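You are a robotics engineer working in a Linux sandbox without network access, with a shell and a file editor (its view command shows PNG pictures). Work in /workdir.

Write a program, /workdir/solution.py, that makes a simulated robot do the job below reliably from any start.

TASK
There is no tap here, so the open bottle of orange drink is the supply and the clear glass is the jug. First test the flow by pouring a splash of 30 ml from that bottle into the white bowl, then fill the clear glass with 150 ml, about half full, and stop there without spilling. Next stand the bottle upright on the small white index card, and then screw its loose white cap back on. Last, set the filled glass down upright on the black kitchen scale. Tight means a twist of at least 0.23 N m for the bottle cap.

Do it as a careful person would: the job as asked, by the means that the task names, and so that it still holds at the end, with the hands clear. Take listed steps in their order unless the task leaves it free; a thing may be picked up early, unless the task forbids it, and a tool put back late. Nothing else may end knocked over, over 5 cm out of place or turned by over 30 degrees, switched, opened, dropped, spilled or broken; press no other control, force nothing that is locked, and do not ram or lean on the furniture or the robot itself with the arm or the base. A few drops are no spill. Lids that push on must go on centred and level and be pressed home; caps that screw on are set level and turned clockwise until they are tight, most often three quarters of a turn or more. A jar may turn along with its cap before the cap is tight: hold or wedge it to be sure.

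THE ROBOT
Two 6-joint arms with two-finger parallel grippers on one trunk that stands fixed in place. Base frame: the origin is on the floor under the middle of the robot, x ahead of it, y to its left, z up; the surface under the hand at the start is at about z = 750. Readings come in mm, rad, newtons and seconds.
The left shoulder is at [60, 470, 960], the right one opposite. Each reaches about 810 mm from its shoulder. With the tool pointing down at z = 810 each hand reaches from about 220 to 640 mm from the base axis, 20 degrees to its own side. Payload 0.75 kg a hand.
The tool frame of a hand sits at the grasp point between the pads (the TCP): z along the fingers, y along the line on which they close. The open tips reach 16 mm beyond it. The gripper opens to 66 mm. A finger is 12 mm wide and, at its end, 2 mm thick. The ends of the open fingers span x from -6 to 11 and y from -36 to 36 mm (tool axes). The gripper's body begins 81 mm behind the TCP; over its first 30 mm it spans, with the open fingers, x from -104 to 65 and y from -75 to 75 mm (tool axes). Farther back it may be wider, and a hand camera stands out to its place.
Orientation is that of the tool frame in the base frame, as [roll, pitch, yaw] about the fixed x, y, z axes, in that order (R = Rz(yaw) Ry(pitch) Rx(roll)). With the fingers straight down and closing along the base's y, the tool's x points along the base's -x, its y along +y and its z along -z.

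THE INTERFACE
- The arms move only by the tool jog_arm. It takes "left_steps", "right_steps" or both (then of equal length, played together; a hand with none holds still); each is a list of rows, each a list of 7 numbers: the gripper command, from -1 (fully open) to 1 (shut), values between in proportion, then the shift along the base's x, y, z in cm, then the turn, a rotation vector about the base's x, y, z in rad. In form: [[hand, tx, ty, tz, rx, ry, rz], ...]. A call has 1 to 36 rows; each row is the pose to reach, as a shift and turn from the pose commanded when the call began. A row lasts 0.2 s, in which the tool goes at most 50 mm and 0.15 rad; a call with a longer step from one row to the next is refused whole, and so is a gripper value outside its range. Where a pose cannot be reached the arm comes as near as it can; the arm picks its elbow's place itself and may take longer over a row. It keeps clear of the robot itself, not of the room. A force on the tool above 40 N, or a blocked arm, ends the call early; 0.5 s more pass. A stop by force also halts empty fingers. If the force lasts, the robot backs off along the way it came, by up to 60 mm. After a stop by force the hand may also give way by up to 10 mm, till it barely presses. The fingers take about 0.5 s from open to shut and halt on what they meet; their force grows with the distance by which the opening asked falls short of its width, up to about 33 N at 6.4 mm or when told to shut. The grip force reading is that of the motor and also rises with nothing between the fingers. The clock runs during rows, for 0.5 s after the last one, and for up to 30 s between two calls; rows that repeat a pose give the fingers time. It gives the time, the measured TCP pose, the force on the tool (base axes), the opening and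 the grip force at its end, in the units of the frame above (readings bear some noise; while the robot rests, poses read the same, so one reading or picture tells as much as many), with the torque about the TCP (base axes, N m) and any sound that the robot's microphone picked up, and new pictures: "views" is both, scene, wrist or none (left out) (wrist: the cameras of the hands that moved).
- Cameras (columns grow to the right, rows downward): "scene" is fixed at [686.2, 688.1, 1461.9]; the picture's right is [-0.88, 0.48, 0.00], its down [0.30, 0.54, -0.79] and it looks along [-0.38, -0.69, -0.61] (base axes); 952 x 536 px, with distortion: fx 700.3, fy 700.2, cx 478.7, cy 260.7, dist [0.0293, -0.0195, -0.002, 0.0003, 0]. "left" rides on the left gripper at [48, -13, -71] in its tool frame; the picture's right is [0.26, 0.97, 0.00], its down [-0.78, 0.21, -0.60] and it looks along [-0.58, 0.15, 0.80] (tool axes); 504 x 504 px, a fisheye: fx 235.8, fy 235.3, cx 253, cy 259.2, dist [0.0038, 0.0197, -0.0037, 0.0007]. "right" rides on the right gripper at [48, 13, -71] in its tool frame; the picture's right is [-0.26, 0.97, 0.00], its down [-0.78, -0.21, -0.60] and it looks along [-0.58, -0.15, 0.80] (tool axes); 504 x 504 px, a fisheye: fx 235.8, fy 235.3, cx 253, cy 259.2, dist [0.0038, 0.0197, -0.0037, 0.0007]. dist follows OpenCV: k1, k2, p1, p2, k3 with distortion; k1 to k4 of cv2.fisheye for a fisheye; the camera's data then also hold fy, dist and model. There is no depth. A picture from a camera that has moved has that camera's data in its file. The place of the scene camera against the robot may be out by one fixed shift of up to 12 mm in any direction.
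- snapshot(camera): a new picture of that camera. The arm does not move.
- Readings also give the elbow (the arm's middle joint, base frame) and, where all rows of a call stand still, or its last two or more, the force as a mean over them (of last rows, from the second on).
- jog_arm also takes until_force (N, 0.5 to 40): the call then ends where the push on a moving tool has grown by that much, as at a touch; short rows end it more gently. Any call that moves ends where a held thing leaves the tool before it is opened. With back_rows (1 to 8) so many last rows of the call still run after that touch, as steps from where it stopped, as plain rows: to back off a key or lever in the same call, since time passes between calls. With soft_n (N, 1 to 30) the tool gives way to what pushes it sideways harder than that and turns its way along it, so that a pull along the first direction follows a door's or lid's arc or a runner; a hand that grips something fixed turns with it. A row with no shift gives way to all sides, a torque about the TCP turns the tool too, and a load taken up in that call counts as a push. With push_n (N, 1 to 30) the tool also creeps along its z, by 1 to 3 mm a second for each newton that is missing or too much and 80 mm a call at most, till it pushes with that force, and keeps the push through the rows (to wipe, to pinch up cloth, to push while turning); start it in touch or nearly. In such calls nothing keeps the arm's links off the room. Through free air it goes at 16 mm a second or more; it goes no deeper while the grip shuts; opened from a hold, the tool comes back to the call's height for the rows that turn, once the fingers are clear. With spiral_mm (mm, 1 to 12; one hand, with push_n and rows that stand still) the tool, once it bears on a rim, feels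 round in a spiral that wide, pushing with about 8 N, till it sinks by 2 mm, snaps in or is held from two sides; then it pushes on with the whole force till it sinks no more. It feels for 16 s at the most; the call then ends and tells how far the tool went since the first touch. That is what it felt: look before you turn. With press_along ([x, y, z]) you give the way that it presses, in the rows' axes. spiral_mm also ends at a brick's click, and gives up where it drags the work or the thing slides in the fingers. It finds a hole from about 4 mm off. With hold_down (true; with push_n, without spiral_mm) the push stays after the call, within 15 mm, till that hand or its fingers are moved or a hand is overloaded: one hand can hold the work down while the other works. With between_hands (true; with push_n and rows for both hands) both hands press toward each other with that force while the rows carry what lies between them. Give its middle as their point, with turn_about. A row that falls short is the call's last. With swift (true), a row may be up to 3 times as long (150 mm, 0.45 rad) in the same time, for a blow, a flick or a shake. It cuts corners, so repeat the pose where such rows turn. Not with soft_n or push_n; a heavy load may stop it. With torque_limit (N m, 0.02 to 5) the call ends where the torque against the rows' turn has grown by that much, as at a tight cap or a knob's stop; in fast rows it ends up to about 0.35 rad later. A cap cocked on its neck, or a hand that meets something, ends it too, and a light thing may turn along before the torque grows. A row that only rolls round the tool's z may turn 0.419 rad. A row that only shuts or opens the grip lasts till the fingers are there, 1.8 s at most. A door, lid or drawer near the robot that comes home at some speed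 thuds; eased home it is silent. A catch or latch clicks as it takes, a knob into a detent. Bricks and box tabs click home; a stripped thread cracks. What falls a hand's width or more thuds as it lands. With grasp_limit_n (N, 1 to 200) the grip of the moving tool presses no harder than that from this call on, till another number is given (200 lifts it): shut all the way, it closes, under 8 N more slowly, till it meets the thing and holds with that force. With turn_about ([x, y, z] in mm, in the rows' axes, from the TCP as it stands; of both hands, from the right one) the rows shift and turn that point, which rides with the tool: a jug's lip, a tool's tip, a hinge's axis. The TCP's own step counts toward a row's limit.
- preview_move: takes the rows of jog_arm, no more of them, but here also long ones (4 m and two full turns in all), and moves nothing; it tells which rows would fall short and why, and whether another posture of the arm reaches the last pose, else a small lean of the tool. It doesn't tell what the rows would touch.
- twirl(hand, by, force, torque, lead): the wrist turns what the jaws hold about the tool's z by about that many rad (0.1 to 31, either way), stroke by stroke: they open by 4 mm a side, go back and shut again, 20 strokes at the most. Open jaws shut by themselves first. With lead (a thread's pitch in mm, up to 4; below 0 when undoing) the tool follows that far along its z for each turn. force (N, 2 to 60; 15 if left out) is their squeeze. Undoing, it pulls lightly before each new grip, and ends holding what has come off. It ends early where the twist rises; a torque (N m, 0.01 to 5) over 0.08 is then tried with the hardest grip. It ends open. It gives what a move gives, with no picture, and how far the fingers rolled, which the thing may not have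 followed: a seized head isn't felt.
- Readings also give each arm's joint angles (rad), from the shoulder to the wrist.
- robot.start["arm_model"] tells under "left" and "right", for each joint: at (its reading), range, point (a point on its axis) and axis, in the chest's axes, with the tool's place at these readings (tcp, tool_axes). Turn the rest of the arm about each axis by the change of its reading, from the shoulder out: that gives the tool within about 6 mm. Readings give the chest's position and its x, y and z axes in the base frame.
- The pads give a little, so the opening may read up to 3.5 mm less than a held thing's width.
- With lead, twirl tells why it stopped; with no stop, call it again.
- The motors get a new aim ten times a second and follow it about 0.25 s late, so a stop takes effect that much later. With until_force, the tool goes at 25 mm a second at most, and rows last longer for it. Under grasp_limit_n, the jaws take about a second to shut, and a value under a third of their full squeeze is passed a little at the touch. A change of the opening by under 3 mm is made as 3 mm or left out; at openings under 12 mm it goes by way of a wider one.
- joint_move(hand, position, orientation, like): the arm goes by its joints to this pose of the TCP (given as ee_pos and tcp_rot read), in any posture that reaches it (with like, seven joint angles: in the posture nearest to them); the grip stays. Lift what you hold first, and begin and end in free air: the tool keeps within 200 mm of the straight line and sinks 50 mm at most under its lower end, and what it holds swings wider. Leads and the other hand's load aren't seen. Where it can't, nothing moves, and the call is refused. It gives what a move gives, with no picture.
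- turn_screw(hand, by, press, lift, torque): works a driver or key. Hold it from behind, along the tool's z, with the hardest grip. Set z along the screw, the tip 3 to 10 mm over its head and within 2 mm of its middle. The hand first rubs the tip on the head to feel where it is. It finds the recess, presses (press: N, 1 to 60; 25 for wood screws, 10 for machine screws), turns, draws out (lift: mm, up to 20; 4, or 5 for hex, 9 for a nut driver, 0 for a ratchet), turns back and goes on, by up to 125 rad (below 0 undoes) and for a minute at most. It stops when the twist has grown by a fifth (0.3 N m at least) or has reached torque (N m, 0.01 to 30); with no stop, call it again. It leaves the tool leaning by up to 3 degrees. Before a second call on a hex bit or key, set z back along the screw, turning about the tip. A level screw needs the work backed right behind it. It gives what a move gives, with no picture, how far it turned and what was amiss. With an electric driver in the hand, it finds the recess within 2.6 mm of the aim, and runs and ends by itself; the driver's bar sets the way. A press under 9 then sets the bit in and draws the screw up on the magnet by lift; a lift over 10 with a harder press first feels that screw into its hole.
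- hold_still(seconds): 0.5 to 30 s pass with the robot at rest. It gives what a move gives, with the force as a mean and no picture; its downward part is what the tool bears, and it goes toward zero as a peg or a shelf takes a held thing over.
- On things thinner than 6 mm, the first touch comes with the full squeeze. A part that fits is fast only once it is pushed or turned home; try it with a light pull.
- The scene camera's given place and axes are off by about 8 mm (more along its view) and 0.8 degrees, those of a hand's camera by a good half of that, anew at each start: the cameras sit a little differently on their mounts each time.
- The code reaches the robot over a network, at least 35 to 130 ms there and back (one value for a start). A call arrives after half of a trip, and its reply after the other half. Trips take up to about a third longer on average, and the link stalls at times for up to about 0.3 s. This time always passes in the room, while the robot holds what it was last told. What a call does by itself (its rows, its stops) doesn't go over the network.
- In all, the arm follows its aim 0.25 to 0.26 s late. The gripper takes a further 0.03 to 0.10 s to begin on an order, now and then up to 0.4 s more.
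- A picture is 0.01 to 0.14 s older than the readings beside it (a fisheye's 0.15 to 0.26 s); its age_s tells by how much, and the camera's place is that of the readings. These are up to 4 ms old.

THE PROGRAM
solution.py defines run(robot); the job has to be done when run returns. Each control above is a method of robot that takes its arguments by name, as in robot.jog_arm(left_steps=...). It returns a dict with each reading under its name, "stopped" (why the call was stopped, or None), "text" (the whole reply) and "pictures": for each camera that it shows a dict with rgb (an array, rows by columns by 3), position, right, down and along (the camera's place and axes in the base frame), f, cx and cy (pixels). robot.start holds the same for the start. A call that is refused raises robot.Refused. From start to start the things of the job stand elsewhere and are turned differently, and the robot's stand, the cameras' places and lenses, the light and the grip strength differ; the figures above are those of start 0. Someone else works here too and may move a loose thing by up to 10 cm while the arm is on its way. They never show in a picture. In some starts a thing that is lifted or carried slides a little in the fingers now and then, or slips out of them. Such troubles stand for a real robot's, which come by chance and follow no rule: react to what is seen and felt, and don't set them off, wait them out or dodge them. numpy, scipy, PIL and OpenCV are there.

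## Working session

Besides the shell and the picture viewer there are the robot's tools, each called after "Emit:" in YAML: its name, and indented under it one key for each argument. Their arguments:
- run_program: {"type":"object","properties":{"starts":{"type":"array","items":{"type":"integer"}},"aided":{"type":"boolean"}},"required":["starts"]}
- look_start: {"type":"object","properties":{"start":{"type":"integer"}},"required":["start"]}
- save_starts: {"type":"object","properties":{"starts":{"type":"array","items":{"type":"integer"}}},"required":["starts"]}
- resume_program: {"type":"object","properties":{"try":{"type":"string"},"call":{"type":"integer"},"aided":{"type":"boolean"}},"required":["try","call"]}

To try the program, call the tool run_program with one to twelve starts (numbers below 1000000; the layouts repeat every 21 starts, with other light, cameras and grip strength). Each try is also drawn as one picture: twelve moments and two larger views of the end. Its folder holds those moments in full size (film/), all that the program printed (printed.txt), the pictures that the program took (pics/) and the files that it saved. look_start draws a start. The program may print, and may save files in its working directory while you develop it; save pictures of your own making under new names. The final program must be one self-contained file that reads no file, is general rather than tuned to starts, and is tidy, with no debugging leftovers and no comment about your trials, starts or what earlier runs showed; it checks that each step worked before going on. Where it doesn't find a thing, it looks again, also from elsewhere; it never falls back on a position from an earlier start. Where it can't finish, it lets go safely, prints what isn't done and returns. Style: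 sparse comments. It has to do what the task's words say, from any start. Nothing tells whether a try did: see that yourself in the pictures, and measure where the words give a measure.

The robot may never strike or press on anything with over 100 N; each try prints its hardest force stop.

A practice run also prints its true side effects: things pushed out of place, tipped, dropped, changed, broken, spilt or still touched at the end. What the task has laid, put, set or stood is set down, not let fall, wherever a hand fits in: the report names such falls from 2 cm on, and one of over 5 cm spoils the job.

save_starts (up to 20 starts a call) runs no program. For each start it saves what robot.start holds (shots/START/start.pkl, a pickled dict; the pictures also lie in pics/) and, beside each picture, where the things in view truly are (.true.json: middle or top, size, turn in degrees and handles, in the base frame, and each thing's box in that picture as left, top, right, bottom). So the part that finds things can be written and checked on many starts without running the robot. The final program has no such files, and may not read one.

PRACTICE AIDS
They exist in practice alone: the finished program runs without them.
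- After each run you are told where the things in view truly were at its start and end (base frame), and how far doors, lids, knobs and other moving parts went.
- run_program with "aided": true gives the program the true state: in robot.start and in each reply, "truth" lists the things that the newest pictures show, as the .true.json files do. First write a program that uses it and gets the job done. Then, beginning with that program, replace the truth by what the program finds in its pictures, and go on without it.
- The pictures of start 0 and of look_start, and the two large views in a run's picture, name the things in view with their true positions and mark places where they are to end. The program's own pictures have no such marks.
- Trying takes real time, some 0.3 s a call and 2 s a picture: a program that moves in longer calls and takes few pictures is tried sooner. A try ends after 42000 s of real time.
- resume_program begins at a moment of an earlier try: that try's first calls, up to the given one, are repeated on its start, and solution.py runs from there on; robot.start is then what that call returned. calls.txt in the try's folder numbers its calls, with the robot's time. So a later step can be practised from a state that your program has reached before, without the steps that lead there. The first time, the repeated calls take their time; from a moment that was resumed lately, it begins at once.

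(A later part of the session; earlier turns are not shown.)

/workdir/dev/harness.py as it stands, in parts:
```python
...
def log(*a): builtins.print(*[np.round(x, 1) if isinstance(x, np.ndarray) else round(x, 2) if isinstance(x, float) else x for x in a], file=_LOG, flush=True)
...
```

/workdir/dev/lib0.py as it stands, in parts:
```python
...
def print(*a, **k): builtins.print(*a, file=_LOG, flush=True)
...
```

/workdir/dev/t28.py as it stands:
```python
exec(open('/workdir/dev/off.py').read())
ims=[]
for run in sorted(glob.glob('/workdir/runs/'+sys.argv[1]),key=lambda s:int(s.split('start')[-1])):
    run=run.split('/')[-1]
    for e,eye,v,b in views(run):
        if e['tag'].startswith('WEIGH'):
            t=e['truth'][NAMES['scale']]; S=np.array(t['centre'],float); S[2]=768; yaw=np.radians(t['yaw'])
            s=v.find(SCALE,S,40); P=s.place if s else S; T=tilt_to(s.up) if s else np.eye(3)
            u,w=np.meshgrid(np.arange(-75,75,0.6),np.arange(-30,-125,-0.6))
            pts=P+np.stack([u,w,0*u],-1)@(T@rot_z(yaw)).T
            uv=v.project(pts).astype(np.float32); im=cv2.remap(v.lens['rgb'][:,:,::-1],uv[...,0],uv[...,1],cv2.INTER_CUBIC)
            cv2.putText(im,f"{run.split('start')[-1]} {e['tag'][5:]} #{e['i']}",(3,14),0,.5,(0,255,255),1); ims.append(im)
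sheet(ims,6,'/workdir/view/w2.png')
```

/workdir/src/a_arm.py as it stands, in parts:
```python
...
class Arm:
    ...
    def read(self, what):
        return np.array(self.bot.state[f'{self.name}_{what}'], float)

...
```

Emit:
run_program:
  starts: [57,58,59,60,61,62,64,66,67,69,72,73]
  aided: true

```text
start 57: the program ran to its end; ended at 569 s after 393 calls; force stops 0; side effects: none; picture: runs/027_start57/film.png
truly, at the start (base frame, mm): sports drink bottle middle [510.0, 10.0, 852.0], turned -90.0 degrees; cereal bowl middle [416.0, 350.0, 784.0], turned 176.0 degrees; tumbler middle [506.0, 189.0, 796.0], turned 76.0 degrees; index card middle [480.0, -100.0, 751.0], turned -90.0 degrees; kitchen scale middle [315.0, 120.0, 759.0], turned -90.0 degrees; black plunger middle [574.0, -571.0, 756.0], slid to -0.0 (shut 0.0, open 4.0); cord lock middle [585.0, -569.0, 756.0], turned -75.0 degrees; kitchen scale tare button middle [229.0, 65.0, 769.0], slid to -0.0 (shut 0.0, open 2.0); shaker lid middle [626.0, 336.0, 831.0], turned -52.0 degrees; pepper dial middle [626.0, 336.0, 830.0], turned to 90.0 degrees (shut 0.0, open 90.0); shaker lid middle [656.0, 298.0, 831.0], turned -70.0 degrees; salt dial middle [657.0, 298.0, 830.0], turned to 0.0 degrees (shut 0.0, open 90.0); paracord middle [580.0, 253.0, 753.0]; pepper shaker middle [626.0, 336.0, 791.0], turned -52.0 degrees; bottle cap middle [380.0, -40.0, 757.0], turned -90.0 degrees; salt shaker middle [656.0, 298.0, 791.0], turned -70.0 degrees
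truly, at the end (base frame, mm): sports drink bottle middle [483.0, -100.0, 854.0], turned -92.0 degrees; cereal bowl middle [422.0, 355.0, 784.0], turned 170.0 degrees; tumbler middle [311.0, 112.0, 814.0], turned 56.0 degrees; index card middle [480.0, -100.0, 751.0], turned -90.0 degrees; kitchen scale middle [315.0, 120.0, 759.0], turned -90.0 degrees; paracord offcut middle [521.0, -356.0, 752.0]; shaker lid middle [656.0, 298.0, 831.0], turned -70.0 degrees; bottle cap middle [483.0, -100.0, 952.0], turned -36.0 degrees; pepper shaker middle [626.0, 336.0, 791.0], turned -52.0 degrees; black plunger middle [574.0, -571.0, 756.0], slid to -0.0 (shut 0.0, open 4.0); cord lock middle [585.0, -569.0, 756.0], turned -75.0 degrees; salt shaker middle [656.0, 298.0, 791.0], turned -70.0 degrees; paracord offcut middle [516.0, 626.0, 752.0]; paracord middle [580.0, 253.0, 753.0]; paracord middle [603.0, -215.0, 753.0]; candle lid middle [750.0, -300.0, 791.0], turned -90.0 degrees
truly, parts that move: black plunger slides from 0 (shut) to 4 (open) mm: -0 at the start, -0 to -0 on the way, -0 at the end; kitchen scale tare button slides from 0 (shut) to 2 (open) mm: -0 at the start, -0 to -0 on the way, -0 at the end; pepper dial turns from 0 (shut) to 90 (open) degrees: 90 at the start, 90 to 90 on the way, 90 at the end; salt dial turns from 0 (shut) to 90 (open) degrees: 0 at the start, 0 to 0 on the way, 0 at the end; left sunglasses arm turns from 0 (shut) to 82 (open) degrees: -0 at the start, -0 to -0 on the way, -0 at the end; right sunglasses arm turns from 0 (shut) to 90 (open) degrees: 0 at the start, 0 to 0 on the way, 0 at the end; gas lever slides from 0 (shut) to 3 (open) mm: -0 at the start, -0 to -0 on the way, -0 at the end; spark wheel turns from 0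 (shut) to 360 (open) degrees: 0 at the start, 0 to 0 on the way, 0 at the end

start 58: the program ran to its end; ended at 591 s after 454 calls; force stops 0; side effects: bowl was pushed out of place; tumbler is still touched; bowl is still touched; tumbler does not stay where it was left; picture: runs/027_start58/film.png
truly, at the start (base frame, mm): sports drink bottle middle [510.0, -40.0, 852.0], turned -90.0 degrees; cereal bowl middle [343.0, 316.0, 784.0], turned 158.0 degrees; tumbler middle [499.0, 81.0, 796.0], turned -139.0 degrees; index card middle [480.0, -150.0, 751.0], turned -90.0 degrees; kitchen scale middle [315.0, 70.0, 759.0], turned -90.0 degrees; kitchen scale tare button middle [229.0, 15.0, 769.0], slid to -0.0 (shut 0.0, open 2.0); bottle cap middle [380.0, -90.0, 757.0], turned -90.0 degrees
truly, at the end (base frame, mm): sports drink bottle middle [479.0, -149.0, 854.0], turned -99.0 degrees; cereal bowl middle [253.0, 36.0, 810.0], turned 131.0 degrees; tumbler middle [349.0, 71.0, 860.0], turned -124.0 degrees; index card middle [480.0, -150.0, 751.0], turned -90.0 degrees; kitchen scale middle [315.0, 70.0, 759.0], turned -90.0 degrees; paracord middle [580.0, 203.0, 753.0]; bottle cap middle [479.0, -149.0, 952.0], turned -28.0 degrees; shaker lid middle [626.0, 286.0, 831.0], turned -52.0 degrees; pepper dial middle [626.0, 286.0, 830.0], turned to 90.0 degrees (shut 0.0, open 90.0); shaker lid middle [656.0, 248.0, 831.0], turned -70.0 degrees; salt dial middle [657.0, 248.0, 830.0], turned to 0.0 degrees (shut 0.0, open 90.0); pepper shaker middle [626.0, 286.0, 791.0], turned -52.0 degrees; salt shaker middle [656.0, 248.0, 791.0], turned -70.0 degrees; paracord offcut middle [521.0, -406.0, 752.0]; left sunglasses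 arm middle [696.0, 77.0, 773.0], turned to -0.0 degrees (shut 0.0, open 82.0); black plunger middle [574.0, -621.0, 756.0], slid to -0.0 (shut 0.0, open 4.0)
truly, parts that move: kitchen scale tare button slides from 0 (shut) to 2 (open) mm: -0 at the start, -0 to 2 on the way, 2 at the end; black plunger slides from 0 (shut) to 4 (open) mm: -0 at the start, -0 to -0 on the way, -0 at the end; pepper dial turns from 0 (shut) to 90 (open) degrees: 90 at the start, 90 to 90 on the way, 90 at the end; salt dial turns from 0 (shut) to 90 (open) degrees: 0 at the start, 0 to 0 on the way, 0 at the end; left sunglasses arm turns from 0 (shut) to 82 (open) degrees: -0 at the start, -0 to -0 on the way, -0 at the end; right sunglasses arm turns from 0 (shut) to 90 (open) degrees: 0 at the start, 0 to 0 on the way, 0 at the end; spark wheel turns from 0 (shut) to 360 (open) degrees: 0 at the start, 0 to 0 on the way, 0 at the end; gas lever slides from 0 (shut) to 3 (open) mm: -0 at the start, -0 to -0 on the way, -0 at the end
ended by exception

start 59: the program ran to its end; ended at 780 s after 552 calls; force stops 0; side effects: none; picture: runs/027_start59/film.png
truly, at the start (base frame, mm): sports drink bottle middle [537.0, 33.0, 852.0], turned -8.0 degrees; cereal bowl middle [410.0, 394.0, 784.0], turned 110.0 degrees; tumbler middle [548.0, 156.0, 796.0], turned -96.0 degrees; index card middle [525.0, -142.0, 751.0], turned -145.0 degrees; kitchen scale middle [356.0, 126.0, 759.0], turned -76.0 degrees; kitchen scale tare button middle [286.0, 52.0, 769.0], slid to -0.0 (shut 0.0, open 2.0); black plunger middle [624.0, -572.0, 756.0], slid to -0.0 (shut 0.0, open 4.0); cord lock middle [635.0, -569.0, 756.0], turned -75.0 degrees; bottle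 cap middle [430.0, -40.0, 757.0], turned -90.0 degrees
truly, at the end (base frame, mm): sports drink bottle middle [521.0, -146.0, 854.0], turned -8.0 degrees; cereal bowl middle [420.0, 401.0, 784.0], turned 111.0 degrees; tumbler middle [367.0, 133.0, 814.0], turned -105.0 degrees; index card middle [525.0, -142.0, 751.0], turned -145.0 degrees; kitchen scale middle [356.0, 126.0, 759.0], turned -76.0 degrees; bottle cap middle [521.0, -146.0, 952.0], turned -40.0 degrees; shaker lid middle [677.0, 335.0, 831.0], turned -52.0 degrees; pepper dial middle [676.0, 336.0, 830.0], turned to 90.0 degrees (shut 0.0, open 90.0); paracord offcut middle [571.0, -356.0, 752.0]; shaker lid middle [706.0, 298.0, 831.0], turned -70.0 degrees; salt dial middle [707.0, 298.0, 830.0], turned to 0.0 degrees (shut 0.0, open 90.0); pepper shaker middle [677.0, 335.0, 791.0], turned -52.0 degrees; paracord offcut middle [566.0, 626.0, 752.0]; cord lock middle [635.0, -569.0, 756.0], turned -75.0 degrees; salt shaker middle [706.0, 298.0, 791.0], turned -70.0 degrees; paracord middle [630.0, 253.0, 753.0]
truly, parts that move: kitchen scale tare button slides from 0 (shut) to 2 (open) mm: -0 at the start, -0 to -0 on the way, -0 at the end; black plunger slides from 0 (shut) to 4 (open) mm: -0 at the start, -0 to -0 on the way, -0 at the end; pepper dial turns from 0 (shut) to 90 (open) degrees: 90 at the start, 90 to 90 on the way, 90 at the end; salt dial turns from 0 (shut) to 90 (open) degrees: 0 at the start, 0 to 0 on the way, 0 at the end; left sunglasses arm turns from 0 (shut) to 82 (open) degrees: -0 at the start, -0 to -0 on the way, -0 at the end; right sunglasses arm turns from 0 (shut) to 90 (open) degrees: 0 at the start, 0 to 0 on the way, 0 at the end

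start 60: the program ran to its end; ended at 773 s after 551 calls; force stops 0; side effects: none; picture: runs/027_start60/film.png
truly, at the start (base frame, mm): sports drink bottle middle [508.0, 5.0, 852.0], turned 96.0 degrees; cereal bowl middle [388.0, 385.0, 784.0], turned 88.0 degrees; tumbler middle [503.0, 121.0, 796.0], turned -103.0 degrees; index card middle [480.0, -150.0, 751.0], turned -90.0 degrees; kitchen scale middle [335.0, 65.0, 759.0], turned -8.0 degrees; kitchen scale tare button middle [378.0, -28.0, 769.0], slid to -0.0 (shut 0.0, open 2.0); black plunger middle [574.0, -622.0, 756.0], slid to -0.0 (shut 0.0, open 4.0); cord lock middle [585.0, -619.0, 756.0], turned -75.0 degrees; bottle cap middle [380.0, -90.0, 757.0], turned -90.0 degrees; shaker lid middle [627.0, 285.0, 831.0], turned -52.0 degrees; pepper dial middle [626.0, 286.0, 830.0], turned to 90.0 degrees (shut 0.0, open 90.0); paracord middle [580.0, 203.0, 753.0]; shaker lid middle [656.0, 248.0, 831.0], turned -70.0 degrees; salt dial middle [657.0, 248.0, 830.0], turned to 0.0 degrees (shut 0.0, open 90.0); pepper shaker middle [627.0, 285.0, 791.0], turned -52.0 degrees; paracord offcut middle [521.0, -406.0, 752.0]
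truly, at the end (base frame, mm): sports drink bottle middle [478.0, -168.0, 854.0], turned 81.0 degrees; cereal bowl middle [395.0, 387.0, 784.0], turned 82.0 degrees; tumbler middle [334.0, 66.0, 814.0], turned -116.0 degrees; index card middle [480.0, -150.0, 751.0], turned -89.0 degrees; kitchen scale middle [335.0, 65.0, 759.0], turned -8.0 degrees; bottle cap middle [478.0, -168.0, 952.0], turned -56.0 degrees; paracord offcut middle [521.0, -406.0, 752.0]; shaker lid middle [627.0, 285.0, 831.0], turned -52.0 degrees; pepper dial middle [626.0, 286.0, 830.0], turned to 90.0 degrees (shut 0.0, open 90.0); paracord offcut middle [516.0, 576.0, 752.0]; shaker lid middle [656.0, 248.0, 831.0], turned -70.0 degrees; salt dial middle [657.0, 248.0, 830.0], turned to 0.0 degrees (shut 0.0, open 90.0); pepper shaker middle [627.0, 285.0, 791.0], turned -52.0 degrees; cord lock middle [585.0, -619.0, 756.0], turned -75.0 degrees; paracord middle [603.0, -265.0, 753.0]; salt shaker middle [656.0, 248.0, 791.0], turned -70.0 degrees
truly, parts that move: kitchen scale tare button slides from 0 (shut) to 2 (open) mm: -0 at the start, -0 to -0 on the way, -0 at the end; black plunger slides from 0 (shut) to 4 (open) mm: -0 at the start, -0 to -0 on the way, -0 at the end; pepper dial turns from 0 (shut) to 90 (open) degrees: 90 at the start, 90 to 90 on the way, 90 at the end; salt dial turns from 0 (shut) to 90 (open) degrees: 0 at the start, 0 to 0 on the way, 0 at the end; left sunglasses arm turns from 0 (shut) to 82 (open) degrees: -0 at the start, -0 to -0 on the way, -0 at the end; right sunglasses arm turns from 0 (shut) to 90 (open) degrees: 0 at the start, 0 to 0 on the way, 0 at the end; green plunger slides from 0 (shut) to 4 (open) mm: -0 at the start, -0 to -0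 on the way, -0 at the end

start 61: the program ran to its end; ended at 638 s after 420 calls; force stops 0; side effects: none; picture: runs/027_start61/film.png
truly, at the start (base frame, mm): sports drink bottle middle [491.0, 7.0, 852.0], turned -10.0 degrees; cereal bowl middle [420.0, 397.0, 784.0], turned 93.0 degrees; tumbler middle [499.0, 132.0, 796.0], turned -137.0 degrees; index card middle [480.0, -149.0, 751.0], turned 93.0 degrees; kitchen scale middle [331.0, 129.0, 759.0], turned 0.0 degrees; bottle cap middle [380.0, -40.0, 757.0], turned -90.0 degrees; kitchen scale tare button middle [387.0, 43.0, 769.0], slid to -0.0 (shut 0.0, open 2.0); paracord middle [580.0, 253.0, 753.0]; shaker lid middle [626.0, 336.0, 831.0], turned -52.0 degrees; pepper dial middle [626.0, 336.0, 830.0], turned to 90.0 degrees (shut 0.0, open 90.0); shaker lid middle [656.0, 298.0, 831.0], turned -70.0 degrees; salt dial middle [657.0, 298.0, 830.0], turned to 0.0 degrees (shut 0.0, open 90.0); pepper shaker middle [626.0, 336.0, 791.0], turned -52.0 degrees
truly, at the end (base frame, mm): sports drink bottle middle [485.0, -156.0, 854.0], turned -14.0 degrees; cereal bowl middle [433.0, 402.0, 784.0], turned 94.0 degrees; tumbler middle [325.0, 120.0, 814.0], turned -142.0 degrees; index card middle [480.0, -149.0, 751.0], turned 93.0 degrees; kitchen scale middle [331.0, 129.0, 759.0], turned 0.0 degrees; bottle cap middle [485.0, -156.0, 952.0], turned -53.0 degrees; shaker lid middle [626.0, 336.0, 831.0], turned -52.0 degrees; pepper dial middle [626.0, 336.0, 830.0], turned to 90.0 degrees (shut 0.0, open 90.0); paracord offcut middle [521.0, -356.0, 752.0]; shaker lid middle [656.0, 298.0, 831.0], turned -70.0 degrees; salt dial middle [657.0, 298.0, 830.0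], turned to 0.0 degrees (shut 0.0, open 90.0); pepper shaker middle [626.0, 336.0, 791.0], turned -52.0 degrees; cord lock middle [585.0, -569.0, 756.0], turned -75.0 degrees; salt shaker middle [656.0, 298.0, 791.0], turned -70.0 degrees; paracord offcut middle [516.0, 626.0, 752.0]; paracord middle [580.0, 253.0, 753.0]
truly, parts that move: kitchen scale tare button slides from 0 (shut) to 2 (open) mm: -0 at the start, -0 to -0 on the way, -0 at the end; pepper dial turns from 0 (shut) to 90 (open) degrees: 90 at the start, 90 to 90 on the way, 90 at the end; salt dial turns from 0 (shut) to 90 (open) degrees: 0 at the start, 0 to 0 on the way, 0 at the end; black plunger slides from 0 (shut) to 4 (open) mm: -0 at the start, -0 to -0 on the way, -0 at the end; left sunglasses arm turns from 0 (shut) to 82 (open) degrees: -0 at the start, -0 to -0 on the way, -0 at the end; right sunglasses arm turns from 0 (shut) to 90 (open) degrees: 0 at the start, 0 to 0 on the way, 0 at the end; gas lever slides from 0 (shut) to 3 (open) mm: -0 at the start, -0 to -0 on the way, -0 at the end; spark wheel turns from 0 (shut) to 360 (open) degrees: 0 at the start, 0 to 0 on the way, 0 at the end

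start 62: the program ran to its end; ended at 639 s after 430 calls; force stops 0; side effects: none; picture: runs/027_start62/film.png
truly, at the start (base frame, mm): sports drink bottle middle [496.0, -29.0, 852.0], turned -4.0 degrees; cereal bowl middle [384.0, 258.0, 784.0], turned -143.0 degrees; tumbler middle [515.0, 80.0, 796.0], turned 1.0 degrees; index card middle [473.0, -246.0, 751.0], turned 152.0 degrees; kitchen scale middle [315.0, 20.0, 759.0], turned -90.0 degrees; bottle cap middle [380.0, -140.0, 757.0], turned -90.0 degrees; kitchen scale tare button middle [229.0, -35.0, 769.0], slid to -0.0 (shut 0.0, open 2.0); shaker lid middle [627.0, 235.0, 831.0], turned -52.0 degrees; pepper dial middle [626.0, 236.0, 830.0], turned to 90.0 degrees (shut 0.0, open 90.0); paracord middle [580.0, 153.0, 753.0]; shaker lid middle [656.0, 198.0, 831.0], turned -70.0 degrees; salt dial middle [657.0, 198.0, 830.0], turned to 0.0 degrees (shut 0.0, open 90.0); pepper shaker middle [627.0, 235.0, 791.0], turned -52.0 degrees; salt shaker middle [656.0, 198.0, 791.0], turned -70.0 degrees
truly, at the end (base frame, mm): sports drink bottle middle [467.0, -220.0, 854.0], turned -21.0 degrees; cereal bowl middle [389.0, 253.0, 784.0], turned -144.0 degrees; tumbler middle [306.0, 6.0, 814.0], turned -18.0 degrees; index card middle [461.0, -218.0, 751.0], turned 154.0 degrees; kitchen scale middle [315.0, 20.0, 759.0], turned -90.0 degrees; bottle cap middle [467.0, -220.0, 952.0], turned -21.0 degrees; paracord offcut middle [521.0, -456.0, 752.0]; paracord offcut middle [516.0, 526.0, 752.0]; shaker lid middle [627.0, 235.0, 831.0], turned -52.0 degrees; pepper dial middle [626.0, 236.0, 830.0], turned to 90.0 degrees (shut 0.0, open 90.0); paracord middle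 [603.0, -315.0, 753.0]; pepper shaker middle [627.0, 235.0, 791.0], turned -52.0 degrees; shaker lid middle [656.0, 198.0, 831.0], turned -70.0 degrees; salt dial middle [657.0, 198.0, 830.0], turned to 0.0 degrees (shut 0.0, open 90.0); candle lid middle [750.0, -400.0, 791.0], turned -90.0 degrees; cord lock middle [585.0, -669.0, 756.0], turned -75.0 degrees
truly, parts that move: kitchen scale tare button slides from 0 (shut) to 2 (open) mm: -0 at the start, -0 to -0 on the way, -0 at the end; pepper dial turns from 0 (shut) to 90 (open) degrees: 90 at the start, 90 to 90 on the way, 90 at the end; salt dial turns from 0 (shut) to 90 (open) degrees: 0 at the start, 0 to 0 on the way, 0 at the end; left sunglasses arm turns from 0 (shut) to 82 (open) degrees: -0 at the start, -0 to -0 on the way, -0 at the end; right sunglasses arm turns from 0 (shut) to 90 (open) degrees: 0 at the start, 0 to 0 on the way, 0 at the end; spark wheel turns from 0 (shut) to 360 (open) degrees: 0 at the start, 0 to 0 on the way, 0 at the end; green plunger slides from 0 (shut) to 4 (open) mm: -0 at the start, -0 to -0 on the way, -0 at the end; black plunger slides from 0 (shut) to 4 (open) mm: -0 at the start, -0 to -0 on the way, -0 at the end

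start 64: the program ran to its end; ended at 250 s after 163 calls; force stops 2, the hardest at 40 N; side effects: none; picture: runs/027_start64/film.png
truly, at the start (base frame, mm): sports drink bottle middle [504.0, -92.0, 852.0], turned 81.0 degrees; cereal bowl middle [391.0, 302.0, 784.0], turned -125.0 degrees; tumbler middle [512.0, 10.0, 796.0], turned -7.0 degrees; index card middle [480.0, -200.0, 751.0], turned -90.0 degrees; kitchen scale middle [332.0, 57.0, 759.0], turned -7.0 degrees; bottle cap middle [380.0, -140.0, 757.0], turned -90.0 degrees; kitchen scale tare button middle [377.0, -35.0, 769.0], slid to -0.0 (shut 0.0, open 2.0); paracord middle [603.0, -315.0, 753.0]
truly, at the end (base frame, mm): sports drink bottle middle [364.0, 392.0, 851.0], turned 114.0 degrees; cereal bowl middle [391.0, 301.0, 784.0], turned -125.0 degrees; tumbler middle [512.0, 10.0, 796.0], turned -7.0 degrees; index card middle [480.0, -200.0, 751.0], turned -90.0 degrees; kitchen scale middle [332.0, 57.0, 759.0], turned -7.0 degrees; shaker lid middle [627.0, 235.0, 831.0], turned -52.0 degrees; pepper dial middle [626.0, 236.0, 830.0], turned to 90.0 degrees (shut 0.0, open 90.0); paracord offcut middle [521.0, -456.0, 752.0]; paracord offcut middle [516.0, 526.0, 752.0]; shaker lid middle [656.0, 198.0, 831.0], turned -70.0 degrees; salt dial middle [657.0, 198.0, 830.0], turned to 0.0 degrees (shut 0.0, open 90.0); pepper shaker middle [627.0, 235.0, 791.0], turned -52.0 degrees; paracord middle [603.0, -315.0, 753.0]; salt shaker middle [656.0, 198.0, 791.0], turned -70.0 degrees; paracord middle [580.0, 153.0, 753.0]; candle lid middle [750.0, -400.0, 791.0], turned -90.0 degrees
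truly, parts that move: kitchen scale tare button slides from 0 (shut) to 2 (open) mm: -0 at the start, -0 to -0 on the way, -0 at the end; pepper dial turns from 0 (shut) to 90 (open) degrees: 90 at the start, 90 to 90 on the way, 90 at the end; salt dial turns from 0 (shut) to 90 (open) degrees: 0 at the start, 0 to 0 on the way, 0 at the end; left sunglasses arm turns from 0 (shut) to 82 (open) degrees: -0 at the start, -0 to -0 on the way, -0 at the end; right sunglasses arm turns from 0 (shut) to 90 (open) degrees: 0 at the start, 0 to 0 on the way, 0 at the end; black plunger slides from 0 (shut) to 4 (open) mm: -0 at the start, -0 to -0 on the way, -0 at the end
ended by exception

start 66: the program ran to its end; ended at 723 s after 471 calls; force stops 0; side effects: none; picture: runs/027_start66/film.png
truly, at the start (base frame, mm): sports drink bottle middle [539.0, 12.0, 852.0], turned -9.0 degrees; cereal bowl middle [369.0, 358.0, 784.0], turned 36.0 degrees; tumbler middle [536.0, 209.0, 796.0], turned -169.0 degrees; index card middle [527.0, -141.0, 751.0], turned 92.0 degrees; kitchen scale middle [365.0, 120.0, 759.0], turned -90.0 degrees; kitchen scale tare button middle [279.0, 65.0, 769.0], slid to -0.0 (shut 0.0, open 2.0); bottle cap middle [430.0, -40.0, 757.0], turned -90.0 degrees
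truly, at the end (base frame, mm): sports drink bottle middle [522.0, -146.0, 854.0], turned -6.0 degrees; cereal bowl middle [376.0, 359.0, 784.0], turned 30.0 degrees; tumbler middle [362.0, 110.0, 814.0], turned 172.0 degrees; index card middle [527.0, -141.0, 751.0], turned 93.0 degrees; kitchen scale middle [365.0, 120.0, 759.0], turned -90.0 degrees; bottle cap middle [522.0, -146.0, 952.0], turned -40.0 degrees; shaker lid middle [677.0, 335.0, 831.0], turned -52.0 degrees; pepper dial middle [676.0, 336.0, 830.0], turned to 90.0 degrees (shut 0.0, open 90.0); paracord offcut middle [571.0, -356.0, 752.0]; pepper shaker middle [677.0, 335.0, 791.0], turned -52.0 degrees; paracord offcut middle [566.0, 626.0, 752.0]; cord lock middle [635.0, -569.0, 756.0], turned -75.0 degrees; salt shaker middle [706.0, 298.0, 791.0], turned -70.0 degrees; paracord middle [630.0, 253.0, 753.0]
truly, parts that move: kitchen scale tare button slides from 0 (shut) to 2 (open) mm: -0 at the start, -0 to -0 on the way, -0 at the end; pepper dial turns from 0 (shut) to 90 (open) degrees: 90 at the start, 90 to 90 on the way, 90 at the end; salt dial turns from 0 (shut) to 90 (open) degrees: 0 at the start, 0 to 0 on the way, 0 at the end; right sunglasses arm turns from 0 (shut) to 90 (open) degrees: 0 at the start, 0 to 0 on the way, 0 at the end; left sunglasses arm turns from 0 (shut) to 82 (open) degrees: -0 at the start, -0 to -0 on the way, -0 at the end

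start 67: the program ran to its end; ended at 755 s after 557 calls; force stops 2, the hardest at 40 N; side effects: none; picture: runs/027_start67/film.png
truly, at the start (base frame, mm): sports drink bottle middle [561.0, -68.0, 852.0], turned 3.0 degrees; cereal bowl middle [474.0, 212.0, 784.0], turned -2.0 degrees; tumbler middle [552.0, 79.0, 796.0], turned -87.0 degrees; index card middle [545.0, -216.0, 751.0], turned 94.0 degrees; kitchen scale middle [365.0, 20.0, 759.0], turned -90.0 degrees; kitchen scale tare button middle [279.0, -35.0, 769.0], slid to -0.0 (shut 0.0, open 2.0); bottle cap middle [430.0, -140.0, 757.0], turned -90.0 degrees
truly, at the end (base frame, mm): sports drink bottle middle [528.0, -168.0, 854.0], turned -8.0 degrees; cereal bowl middle [486.0, 216.0, 784.0], turned 2.0 degrees; tumbler middle [378.0, 22.0, 814.0], turned -104.0 degrees; index card middle [534.0, -192.0, 751.0], turned 94.0 degrees; kitchen scale middle [365.0, 20.0, 759.0], turned -90.0 degrees; bottle cap middle [528.0, -168.0, 952.0], turned -40.0 degrees; paracord offcut middle [571.0, -456.0, 752.0]; paracord offcut middle [566.0, 526.0, 752.0]; shaker lid middle [676.0, 236.0, 831.0], turned -52.0 degrees; pepper dial middle [676.0, 236.0, 830.0], turned to 90.0 degrees (shut 0.0, open 90.0); paracord middle [653.0, -315.0, 753.0]; pepper shaker middle [676.0, 236.0, 791.0], turned -52.0 degrees; shaker lid middle [706.0, 198.0, 831.0], turned -70.0 degrees; salt dial middle [707.0, 198.0, 830.0], turned to 0.0 degrees (shut 0.0, open 90.0)
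truly, parts that move: kitchen scale tare button slides from 0 (shut) to 2 (open) mm: -0 at the start, -0 to -0 on the way, -0 at the end; pepper dial turns from 0 (shut) to 90 (open) degrees: 90 at the start, 90 to 90 on the way, 90 at the end; salt dial turns from 0 (shut) to 90 (open) degrees: 0 at the start, 0 to 0 on the way, 0 at the end; left sunglasses arm turns from 0 (shut) to 82 (open) degrees: -0 at the start, -0 to -0 on the way, -0 at the end; right sunglasses arm turns from 0 (shut) to 90 (open) degrees: 0 at the start, 0 to 0 on the way, 0 at the end; spark wheel turns from 0 (shut) to 360 (open) degrees: 0 at the start, 0 to 0 on the way, 0 at the end

start 69: the program ran to its end; ended at 809 s after 528 calls; force stops 0; side effects: none; picture: runs/027_start69/film.png
truly, at the start (base frame, mm): sports drink bottle middle [482.0, -35.0, 852.0], turned -169.0 degrees; cereal bowl middle [385.0, 287.0, 784.0], turned 4.0 degrees; tumbler middle [487.0, 79.0, 796.0], turned -84.0 degrees; index card middle [476.0, -203.0, 751.0], turned -16.0 degrees; kitchen scale middle [315.0, 70.0, 759.0], turned -90.0 degrees; bottle cap middle [380.0, -90.0, 757.0], turned -90.0 degrees; kitchen scale tare button middle [229.0, 15.0, 769.0], slid to -0.0 (shut 0.0, open 2.0); paracord middle [603.0, -265.0, 753.0]; paracord middle [580.0, 203.0, 753.0]
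truly, at the end (base frame, mm): sports drink bottle middle [455.0, -213.0, 854.0], turned 171.0 degrees; cereal bowl middle [392.0, 291.0, 784.0], turned -1.0 degrees; tumbler middle [317.0, 60.0, 814.0], turned -86.0 degrees; index card middle [475.0, -202.0, 751.0], turned -15.0 degrees; kitchen scale middle [315.0, 70.0, 759.0], turned -90.0 degrees; bottle cap middle [455.0, -213.0, 952.0], turned -40.0 degrees; shaker lid middle [627.0, 285.0, 831.0], turned -52.0 degrees; pepper dial middle [626.0, 286.0, 830.0], turned to 90.0 degrees (shut 0.0, open 90.0); paracord offcut middle [521.0, -406.0, 752.0]; paracord offcut middle [516.0, 576.0, 752.0]; shaker lid middle [656.0, 248.0, 831.0], turned -70.0 degrees; salt dial middle [657.0, 248.0, 830.0], turned to 0.0 degrees (shut 0.0, open 90.0); pepper shaker middle [627.0, 285.0, 791.0], turned -52.0 degrees; paracord middle [603.0, -265.0, 753.0]; cord lock middle [585.0, -619.0, 756.0], turned -75.0 degrees; salt shaker middle [656.0, 248.0, 791.0], turned -70.0 degrees
truly, parts that move: kitchen scale tare button slides from 0 (shut) to 2 (open) mm: -0 at the start, -0 to -0 on the way, -0 at the end; pepper dial turns from 0 (shut) to 90 (open) degrees: 90 at the start, 90 to 90 on the way, 90 at the end; salt dial turns from 0 (shut) to 90 (open) degrees: 0 at the start, 0 to 0 on the way, 0 at the end; left sunglasses arm turns from 0 (shut) to 82 (open) degrees: -0 at the start, -0 to -0 on the way, -0 at the end; right sunglasses arm turns from 0 (shut) to 90 (open) degrees: 0 at the start, 0 to 0 on the way, 0 at the end; black plunger slides from 0 (shut) to 4 (open) mm: -0 at the start, -0 to -0 on the way, -0 at the end; gas lever slides from 0 (shut) to 3 (open) mm: -0 at the start, -0 to -0 on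 the way, -0 at the end; spark wheel turns from 0 (shut) to 360 (open) degrees: 0 at the start, 0 to 0 on the way, 0 at the end

start 72: the program ran to its end; ended at 673 s after 483 calls; force stops 1, the hardest at 40 N; side effects: none; picture: runs/027_start72/film.png
truly, at the start (base frame, mm): sports drink bottle middle [560.0, -40.0, 852.0], turned -90.0 degrees; cereal bowl middle [528.0, 340.0, 784.0], turned 87.0 degrees; tumbler middle [532.0, 61.0, 796.0], turned 6.0 degrees; index card middle [547.0, -183.0, 751.0], turned 100.0 degrees; kitchen scale middle [350.0, 84.0, 759.0], turned 160.0 degrees; kitchen scale tare button middle [328.0, 184.0, 769.0], slid to -0.0 (shut 0.0, open 2.0); shaker lid middle [677.0, 285.0, 831.0], turned -52.0 degrees; pepper dial middle [676.0, 286.0, 830.0], turned to 90.0 degrees (shut 0.0, open 90.0); paracord middle [630.0, 203.0, 753.0]; shaker lid middle [706.0, 248.0, 831.0], turned -70.0 degrees; salt dial middle [707.0, 248.0, 830.0], turned to 0.0 degrees (shut 0.0, open 90.0); pepper shaker middle [677.0, 285.0, 791.0], turned -52.0 degrees; black plunger middle [624.0, -622.0, 756.0], slid to -0.0 (shut 0.0, open 4.0); cord lock middle [635.0, -619.0, 756.0], turned -75.0 degrees; bottle cap middle [430.0, -90.0, 757.0], turned -90.0 degrees; salt shaker middle [706.0, 248.0, 791.0], turned -70.0 degrees
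truly, at the end (base frame, mm): sports drink bottle middle [549.0, -174.0, 854.0], turned -94.0 degrees; cereal bowl middle [540.0, 347.0, 784.0], turned 84.0 degrees; tumbler middle [346.0, 75.0, 814.0], turned -3.0 degrees; index card middle [548.0, -183.0, 751.0], turned 101.0 degrees; kitchen scale middle [350.0, 84.0, 759.0], turned 160.0 degrees; bottle cap middle [549.0, -174.0, 952.0], turned -44.0 degrees; paracord offcut middle [571.0, -406.0, 752.0]; shaker lid middle [677.0, 285.0, 831.0], turned -52.0 degrees; pepper dial middle [676.0, 286.0, 830.0], turned to 90.0 degrees (shut 0.0, open 90.0); pepper shaker middle [677.0, 285.0, 791.0], turned -52.0 degrees; shaker lid middle [706.0, 248.0, 831.0], turned -70.0 degrees; salt dial middle [707.0, 248.0, 830.0], turned to 0.0 degrees (shut 0.0, open 90.0); black plunger middle [624.0, -622.0, 756.0], slid to -0.0 (shut 0.0, open 4.0); kitchen scale tare button middle [328.0, 184.0, 769.0], slid to -0.0 (shut 0.0, open 2.0); cord lock middle [635.0, -619.0, 756.0], turned -75.0 degrees; paracord middle [653.0, -265.0, 753.0]
truly, parts that move: kitchen scale tare button slides from 0 (shut) to 2 (open) mm: -0 at the start, -0 to -0 on the way, -0 at the end; pepper dial turns from 0 (shut) to 90 (open) degrees: 90 at the start, 90 to 90 on the way, 90 at the end; salt dial turns from 0 (shut) to 90 (open) degrees: 0 at the start, 0 to 0 on the way, 0 at the end; black plunger slides from 0 (shut) to 4 (open) mm: -0 at the start, -0 to -0 on the way, -0 at the end; left sunglasses arm turns from 0 (shut) to 82 (open) degrees: -0 at the start, -0 to -0 on the way, -0 at the end; right sunglasses arm turns from 0 (shut) to 90 (open) degrees: 0 at the start, 0 to 0 on the way, 0 at the end; spark wheel turns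 from 0 (shut) to 360 (open) degrees: 0 at the start, 0 to 0 on the way, 0 at the end

start 73: the program ran to its end; ended at 651 s after 436 calls; force stops 0; side effects: none; picture: runs/027_start73/film.png
truly, at the start (base frame, mm): sports drink bottle middle [545.0, -39.0, 852.0], turned 24.0 degrees; cereal bowl middle [463.0, 281.0, 784.0], turned -96.0 degrees; tumbler middle [523.0, 130.0, 796.0], turned -39.0 degrees; index card middle [530.0, -150.0, 751.0], turned -90.0 degrees; kitchen scale middle [340.0, 67.0, 759.0], turned 3.0 degrees; kitchen scale tare button middle [399.0, -16.0, 769.0], slid to -0.0 (shut 0.0, open 2.0); bottle cap middle [430.0, -90.0, 757.0], turned -90.0 degrees
truly, at the end (base frame, mm): sports drink bottle middle [530.0, -155.0, 854.0], turned 20.0 degrees; cereal bowl middle [475.0, 285.0, 784.0], turned -96.0 degrees; tumbler middle [344.0, 75.0, 814.0], turned -58.0 degrees; index card middle [530.0, -150.0, 751.0], turned -90.0 degrees; kitchen scale middle [340.0, 67.0, 759.0], turned 3.0 degrees; bottle cap middle [530.0, -155.0, 952.0], turned -59.0 degrees; paracord offcut middle [571.0, -406.0, 752.0]; shaker lid middle [676.0, 286.0, 831.0], turned -52.0 degrees; pepper dial middle [676.0, 286.0, 830.0], turned to 90.0 degrees (shut 0.0, open 90.0); paracord offcut middle [566.0, 576.0, 752.0]; shaker lid middle [706.0, 248.0, 831.0], turned -70.0 degrees; pepper shaker middle [676.0, 286.0, 791.0], turned -52.0 degrees; salt dial middle [707.0, 248.0, 830.0], turned to 0.0 degrees (shut 0.0, open 90.0); cord lock middle [635.0, -619.0, 756.0], turned -75.0 degrees; paracord middle [653.0, -265.0, 753.0]; salt shaker middle [706.0, 248.0, 791.0], turned -70.0 degrees
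truly, parts that move: kitchen scale tare button slides from 0 (shut) to 2 (open) mm: -0 at the start, -0 to -0 on the way, -0 at the end; pepper dial turns from 0 (shut) to 90 (open) degrees: 90 at the start, 90 to 90 on the way, 90 at the end; salt dial turns from 0 (shut) to 90 (open) degrees: 0 at the start, 0 to 0 on the way, 0 at the end; left sunglasses arm turns from 0 (shut) to 82 (open) degrees: -0 at the start, -0 to -0 on the way, -0 at the end; right sunglasses arm turns from 0 (shut) to 90 (open) degrees: 0 at the start, 0 to 0 on the way, 0 at the end; gas lever slides from 0 (shut) to 3 (open) mm: -0 at the start, -0 to -0 on the way, -0 at the end; spark wheel turns from 0 (shut) to 360 (open) degrees: 0 at the start, 0 to 0 on the way, 0 at the end
```

```bash
cd /workdir; for f in runs/027*/log.txt; do echo "== $f $(grep 'real minutes' $f)"; grep "TROUBLE\|STOP\|Error\|SHORT" $f | cut -c1-150; done; python3 dev/t28.py '027*'
```

```text
== runs/027_start57/log.txt real minutes 83.51
== runs/027_start58/log.txt real minutes 112.97
STOP 510.5 wb stopped in row 6 (left hand): the held thing left the tool; the commanded pose is now the measured one
TROUBLE Trouble onto_scale the left arm did not arrive
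== runs/027_start59/log.txt real minutes 109.8
TROUBLE Slid pour what the left hand holds has slid
== runs/027_start60/log.txt real minutes 109.38
== runs/027_start61/log.txt real minutes 101.36
== runs/027_start62/log.txt real minutes 87.03
== runs/027_start64/log.txt real minutes 6.95
TROUBLE Slid hoist_bottle the bottle has slid
STOP 86.4 hoist_bottle stopped in row 8 (left hand): the force on the tool passed its limit at 40 N (the readings are from after the 
TROUBLE Slid hoist_bottle the bottle has slid
TROUBLE Slid hoist_bottle the bottle has slid
STOP 181.7 hoist_bottle stopped in row 13 (left hand): the force on the tool passed its limit at 40 N (the readings are from after the
STOP 208.8 pour stopped in row 4 (left hand): the held thing left the tool; the commanded pose is now the measured one
TROUBLE Lost pour the left hand lost what it held
TROUBLE Trouble survey the bottle was not found
== runs/027_start66/log.txt real minutes 96.66
== runs/027_start67/log.txt real minutes 113.33
STOP 44.0 hoist_bottle stopped in row 10 (left hand): the force on the tool passed its limit at 40 N (the readings are from after the
STOP 46.4 hoist_bottle stopped in row 5 (left hand): the force on the tool passed its limit at 40 N (the readings are from after the 
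STOP 254.8 take_bottle stopped in row 7 (right hand): the held thing left the tool; the commanded pose is now the measured one
TROUBLE Lost take_bottle the right hand lost what it held
== runs/027_start69/log.txt real minutes 102.65
== runs/027_start72/log.txt real minutes 114.87
STOP 49.2 hoist_bottle stopped in row 5 (left hand): the force on the tool passed its limit at 40 N (the readings are from after the 
== runs/027_start73/log.txt real minutes 108.45
```

View /workdir/view/w2.png

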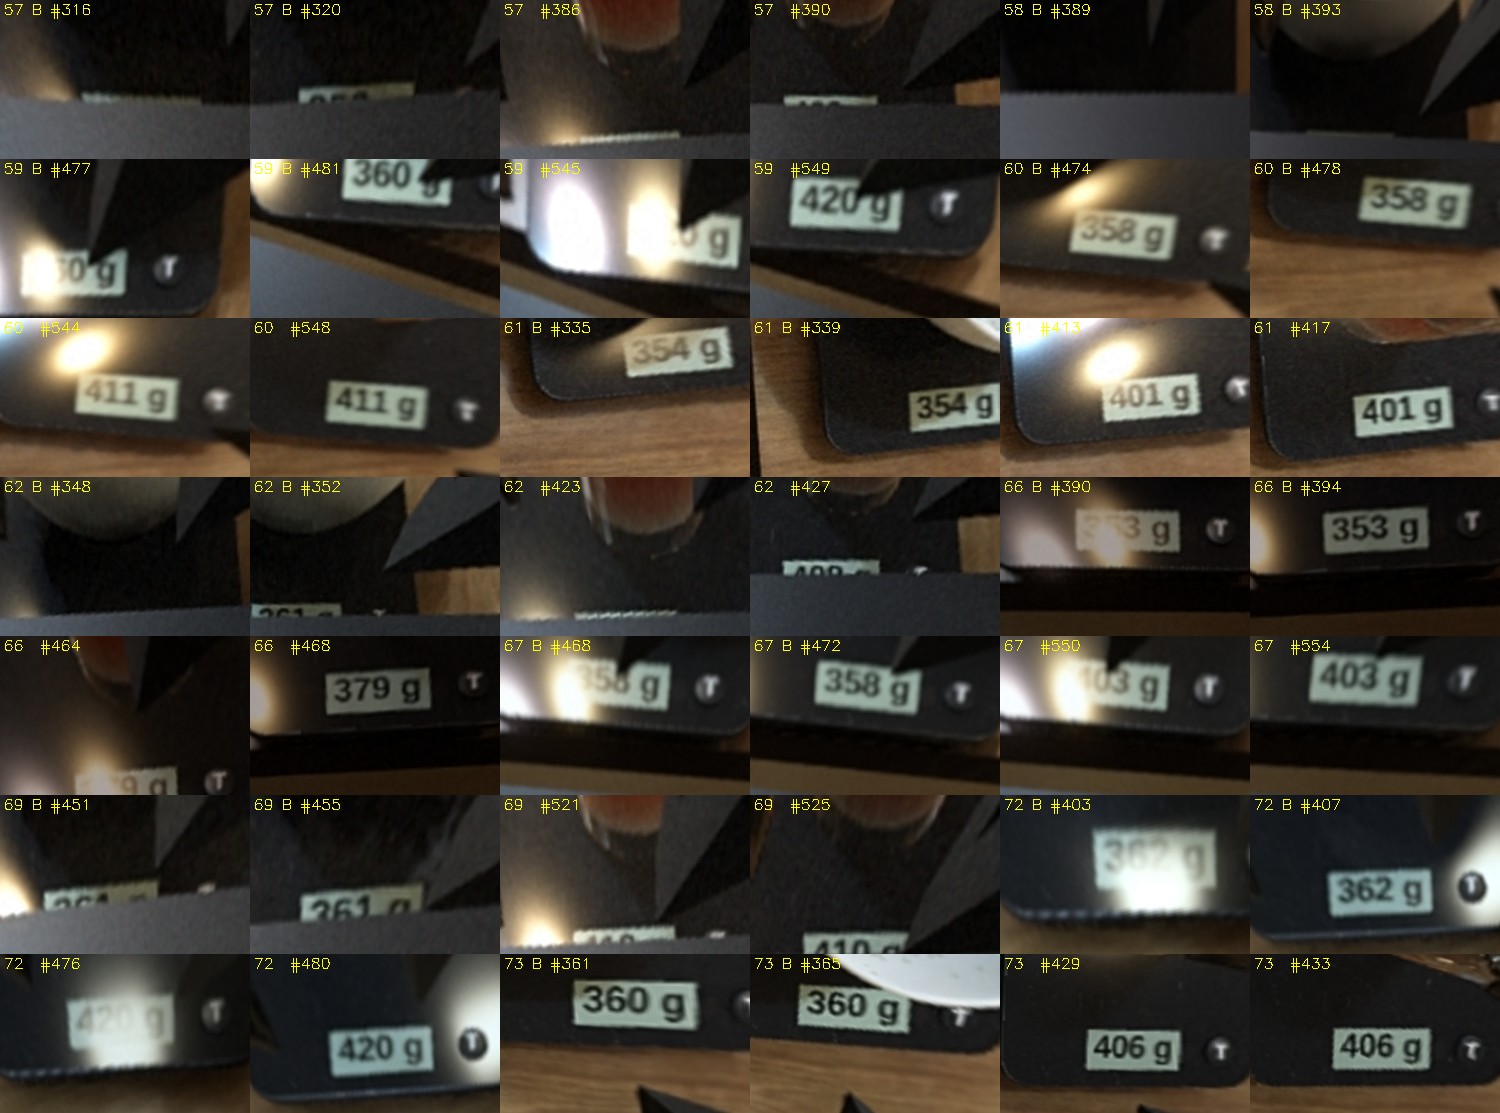

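```bash
cd /workdir; cat > dev/t72.py <<'E'
import sys,re
for s in sys.argv[1:]:
    L=open(f'/workdir/runs/{s}/log.txt').read().split('\n'); print('==',s)
    for k in 'BG':
        out=[]
        for l in L:
            w=l.split()
            if l.startswith('  gauge '+k): out.append(f"{float(w[5]):.0f}")
            if l.startswith('CUT '+('bowl' if k=='B' else 'glass')): out.append('|')
        g=[l.split() for l in L if l.startswith('  gauge '+k)]
        if g: print(k,'t %.0f'%(float(g[-1][3])-float(g[0][3])),'tilt',g[0][7],g[0][8],'max',max(float(x[7]) for x in g),max(float(x[8]) for x in g),':',' '.join(out))
E
python3 dev/t72.py $(cd runs; ls -d 027*)
```

```text
== 027_start57
B t 6 tilt 76.92 79 max 79.38 81.0 : 0 1 1 1 1 1 1 0 1 2 12 11 16 21 | 31 31
G t 8 tilt 79.51 79 max 87.69 88.0 : 40 40 40 40 40 40 40 40 40 40 40 43 52 76 76 82 80 123 125 127 123 127 | 146 146
== 027_start58
B t 10 tilt 76.82 77 max 80.65 81.0 : 0 0 0 0 0 0 0 1 1 2 1 0 0 3 4 3 3 5 7 13 10 12 15 14 15 14 16 23 20 19 20 18 22 26 23 24 23 28 | 32 31
G t 11 tilt 79.41 79 max 87.16 87.0 : 40 40 40 40 40 40 40 43 43 58 56 76 82 79 79 79 88 84 88 90 98 92 102 107 111 113 113 109 119 111 117 121 117 113 132 117 125 129 129 125 137 135 127 141 135 141 141 | 150 150
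== 027_start59
B t 9 tilt 77.1 78 max 81.06 81.0 : 0 0 0 0 1 1 2 0 1 2 1 2 2 1 2 3 20 | 27 25
G t 12 tilt 79.21 77 max 89.19 88.0 : 40 40 40 40 40 40 40 40 40 40 40 40 40 66 68 95 95 99 107 111 111 115 115 117 121 123 123 123 129 119 123 127 135 131 131 141 143 141 135 149 | 158 158
== 027_start60
B t 13 tilt 77.23 74 max 84.59 81.0 : 0 0 0 1 0 1 0 0 0 1 1 0 1 0 0 0 0 0 0 1 1 1 1 3 4 4 5 8 9 8 11 15 16 15 20 21 | 33 32
G t 12 tilt 79.45 79 max 88.23 88.0 : 40 40 40 40 40 40 40 40 41 58 56 72 78 80 78 82 81 100 100 110 109 110 121 121 119 127 125 129 | 133 135 141 144 | 155 155
== 027_start61
B t 8 tilt 77.24 78 max 79.75 81.0 : 0 1 0 0 0 1 1 0 2 2 2 10 16 | 25 25
G t 11 tilt 79.31 80 max 85.13 86.0 : 40 40 40 40 40 41 41 56 62 85 92 94 100 100 106 112 112 114 119 121 123 123 125 129 127 131 137 136 136 143 | 139 139
== 027_start62
B t 12 tilt 76.54 75 max 82.88 81.0 : 0 0 0 0 0 0 1 0 2 0 0 2 0 0 1 0 0 2 0 1 4 11 15 17 18 20 | 36 36
G t 8 tilt 79.62 80 max 87.84 88.0 : 40 40 40 40 40 40 40 40 40 47 43 70 72 106 112 112 116 125 121 125 130 | 139 139
== 027_start64
== 027_start66
B t 14 tilt 77.66 76 max 82.43 80.0 : 0 0 0 0 0 0 0 1 1 0 0 1 0 1 0 1 1 2 2 2 3 3 6 5 11 11 16 20 | 23 27
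G t 9 tilt 79.01 78 max 87.74 87.0 : 40 40 40 40 40 40 40 40 40 54 56 72 80 137 142 | 153 153
== 027_start67
B t 19 tilt 76.92 70 max 88.53 81.0 : 0 0 0 1 1 0 0 0 0 0 0 0 0 0 0 0 0 0 0 0 0 0 0 1 0 0 0 0 0 0 0 0 1 1 1 1 2 9 7 15 16 | 32 33
G t 14 tilt 78.75 71 max 95.32 88.0 : 40 40 40 40 40 40 40 40 40 40 40 40 40 40 40 40 40 40 40 64 56 82 63 78 78 107 107 112 118 118 121 125 123 129 | 143 143
== 027_start69
B t 9 tilt 77.2 78 max 80.81 81.0 : 0 0 0 0 1 1 0 1 1 1 1 3 3 11 15 12 18 22 | 39 42
G t 11 tilt 79.76 77 max 89.35 88.0 : 40 40 40 40 40 40 40 40 40 64 40 49 54 68 78 89 101 100 109 110 116 116 124 120 127 128 130 | 148 147
== 027_start72
B t 10 tilt 76.94 77 max 81.12 81.0 : 0 1 1 1 2 1 0 1 0 1 2 2 2 5 2 9 12 16 15 13 17 16 13 21 21 20 19 22 19 21 26 26 24 | 29 31
G t 11 tilt 79.48 79 max 87.34 88.0 : 40 40 40 40 40 40 40 40 40 41 45 74 82 76 78 78 82 84 82 93 93 90 105 101 111 109 114 111 122 118 120 122 124 123 130 132 130 128 136 134 132 134 142 132 140 140 140 142 140 146 142 | 144 144
== 027_start73
B t 8 tilt 77.61 78 max 81.07 82.0 : 0 0 1 1 0 0 0 0 0 0 1 1 17 | 37 40
G t 12 tilt 79.37 79 max 87.84 87.0 : 40 40 40 40 40 40 40 40 45 62 66 74 80 92 100 105 105 109 111 128 126 130 130 | 136 137 144 146 | 156 156
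```

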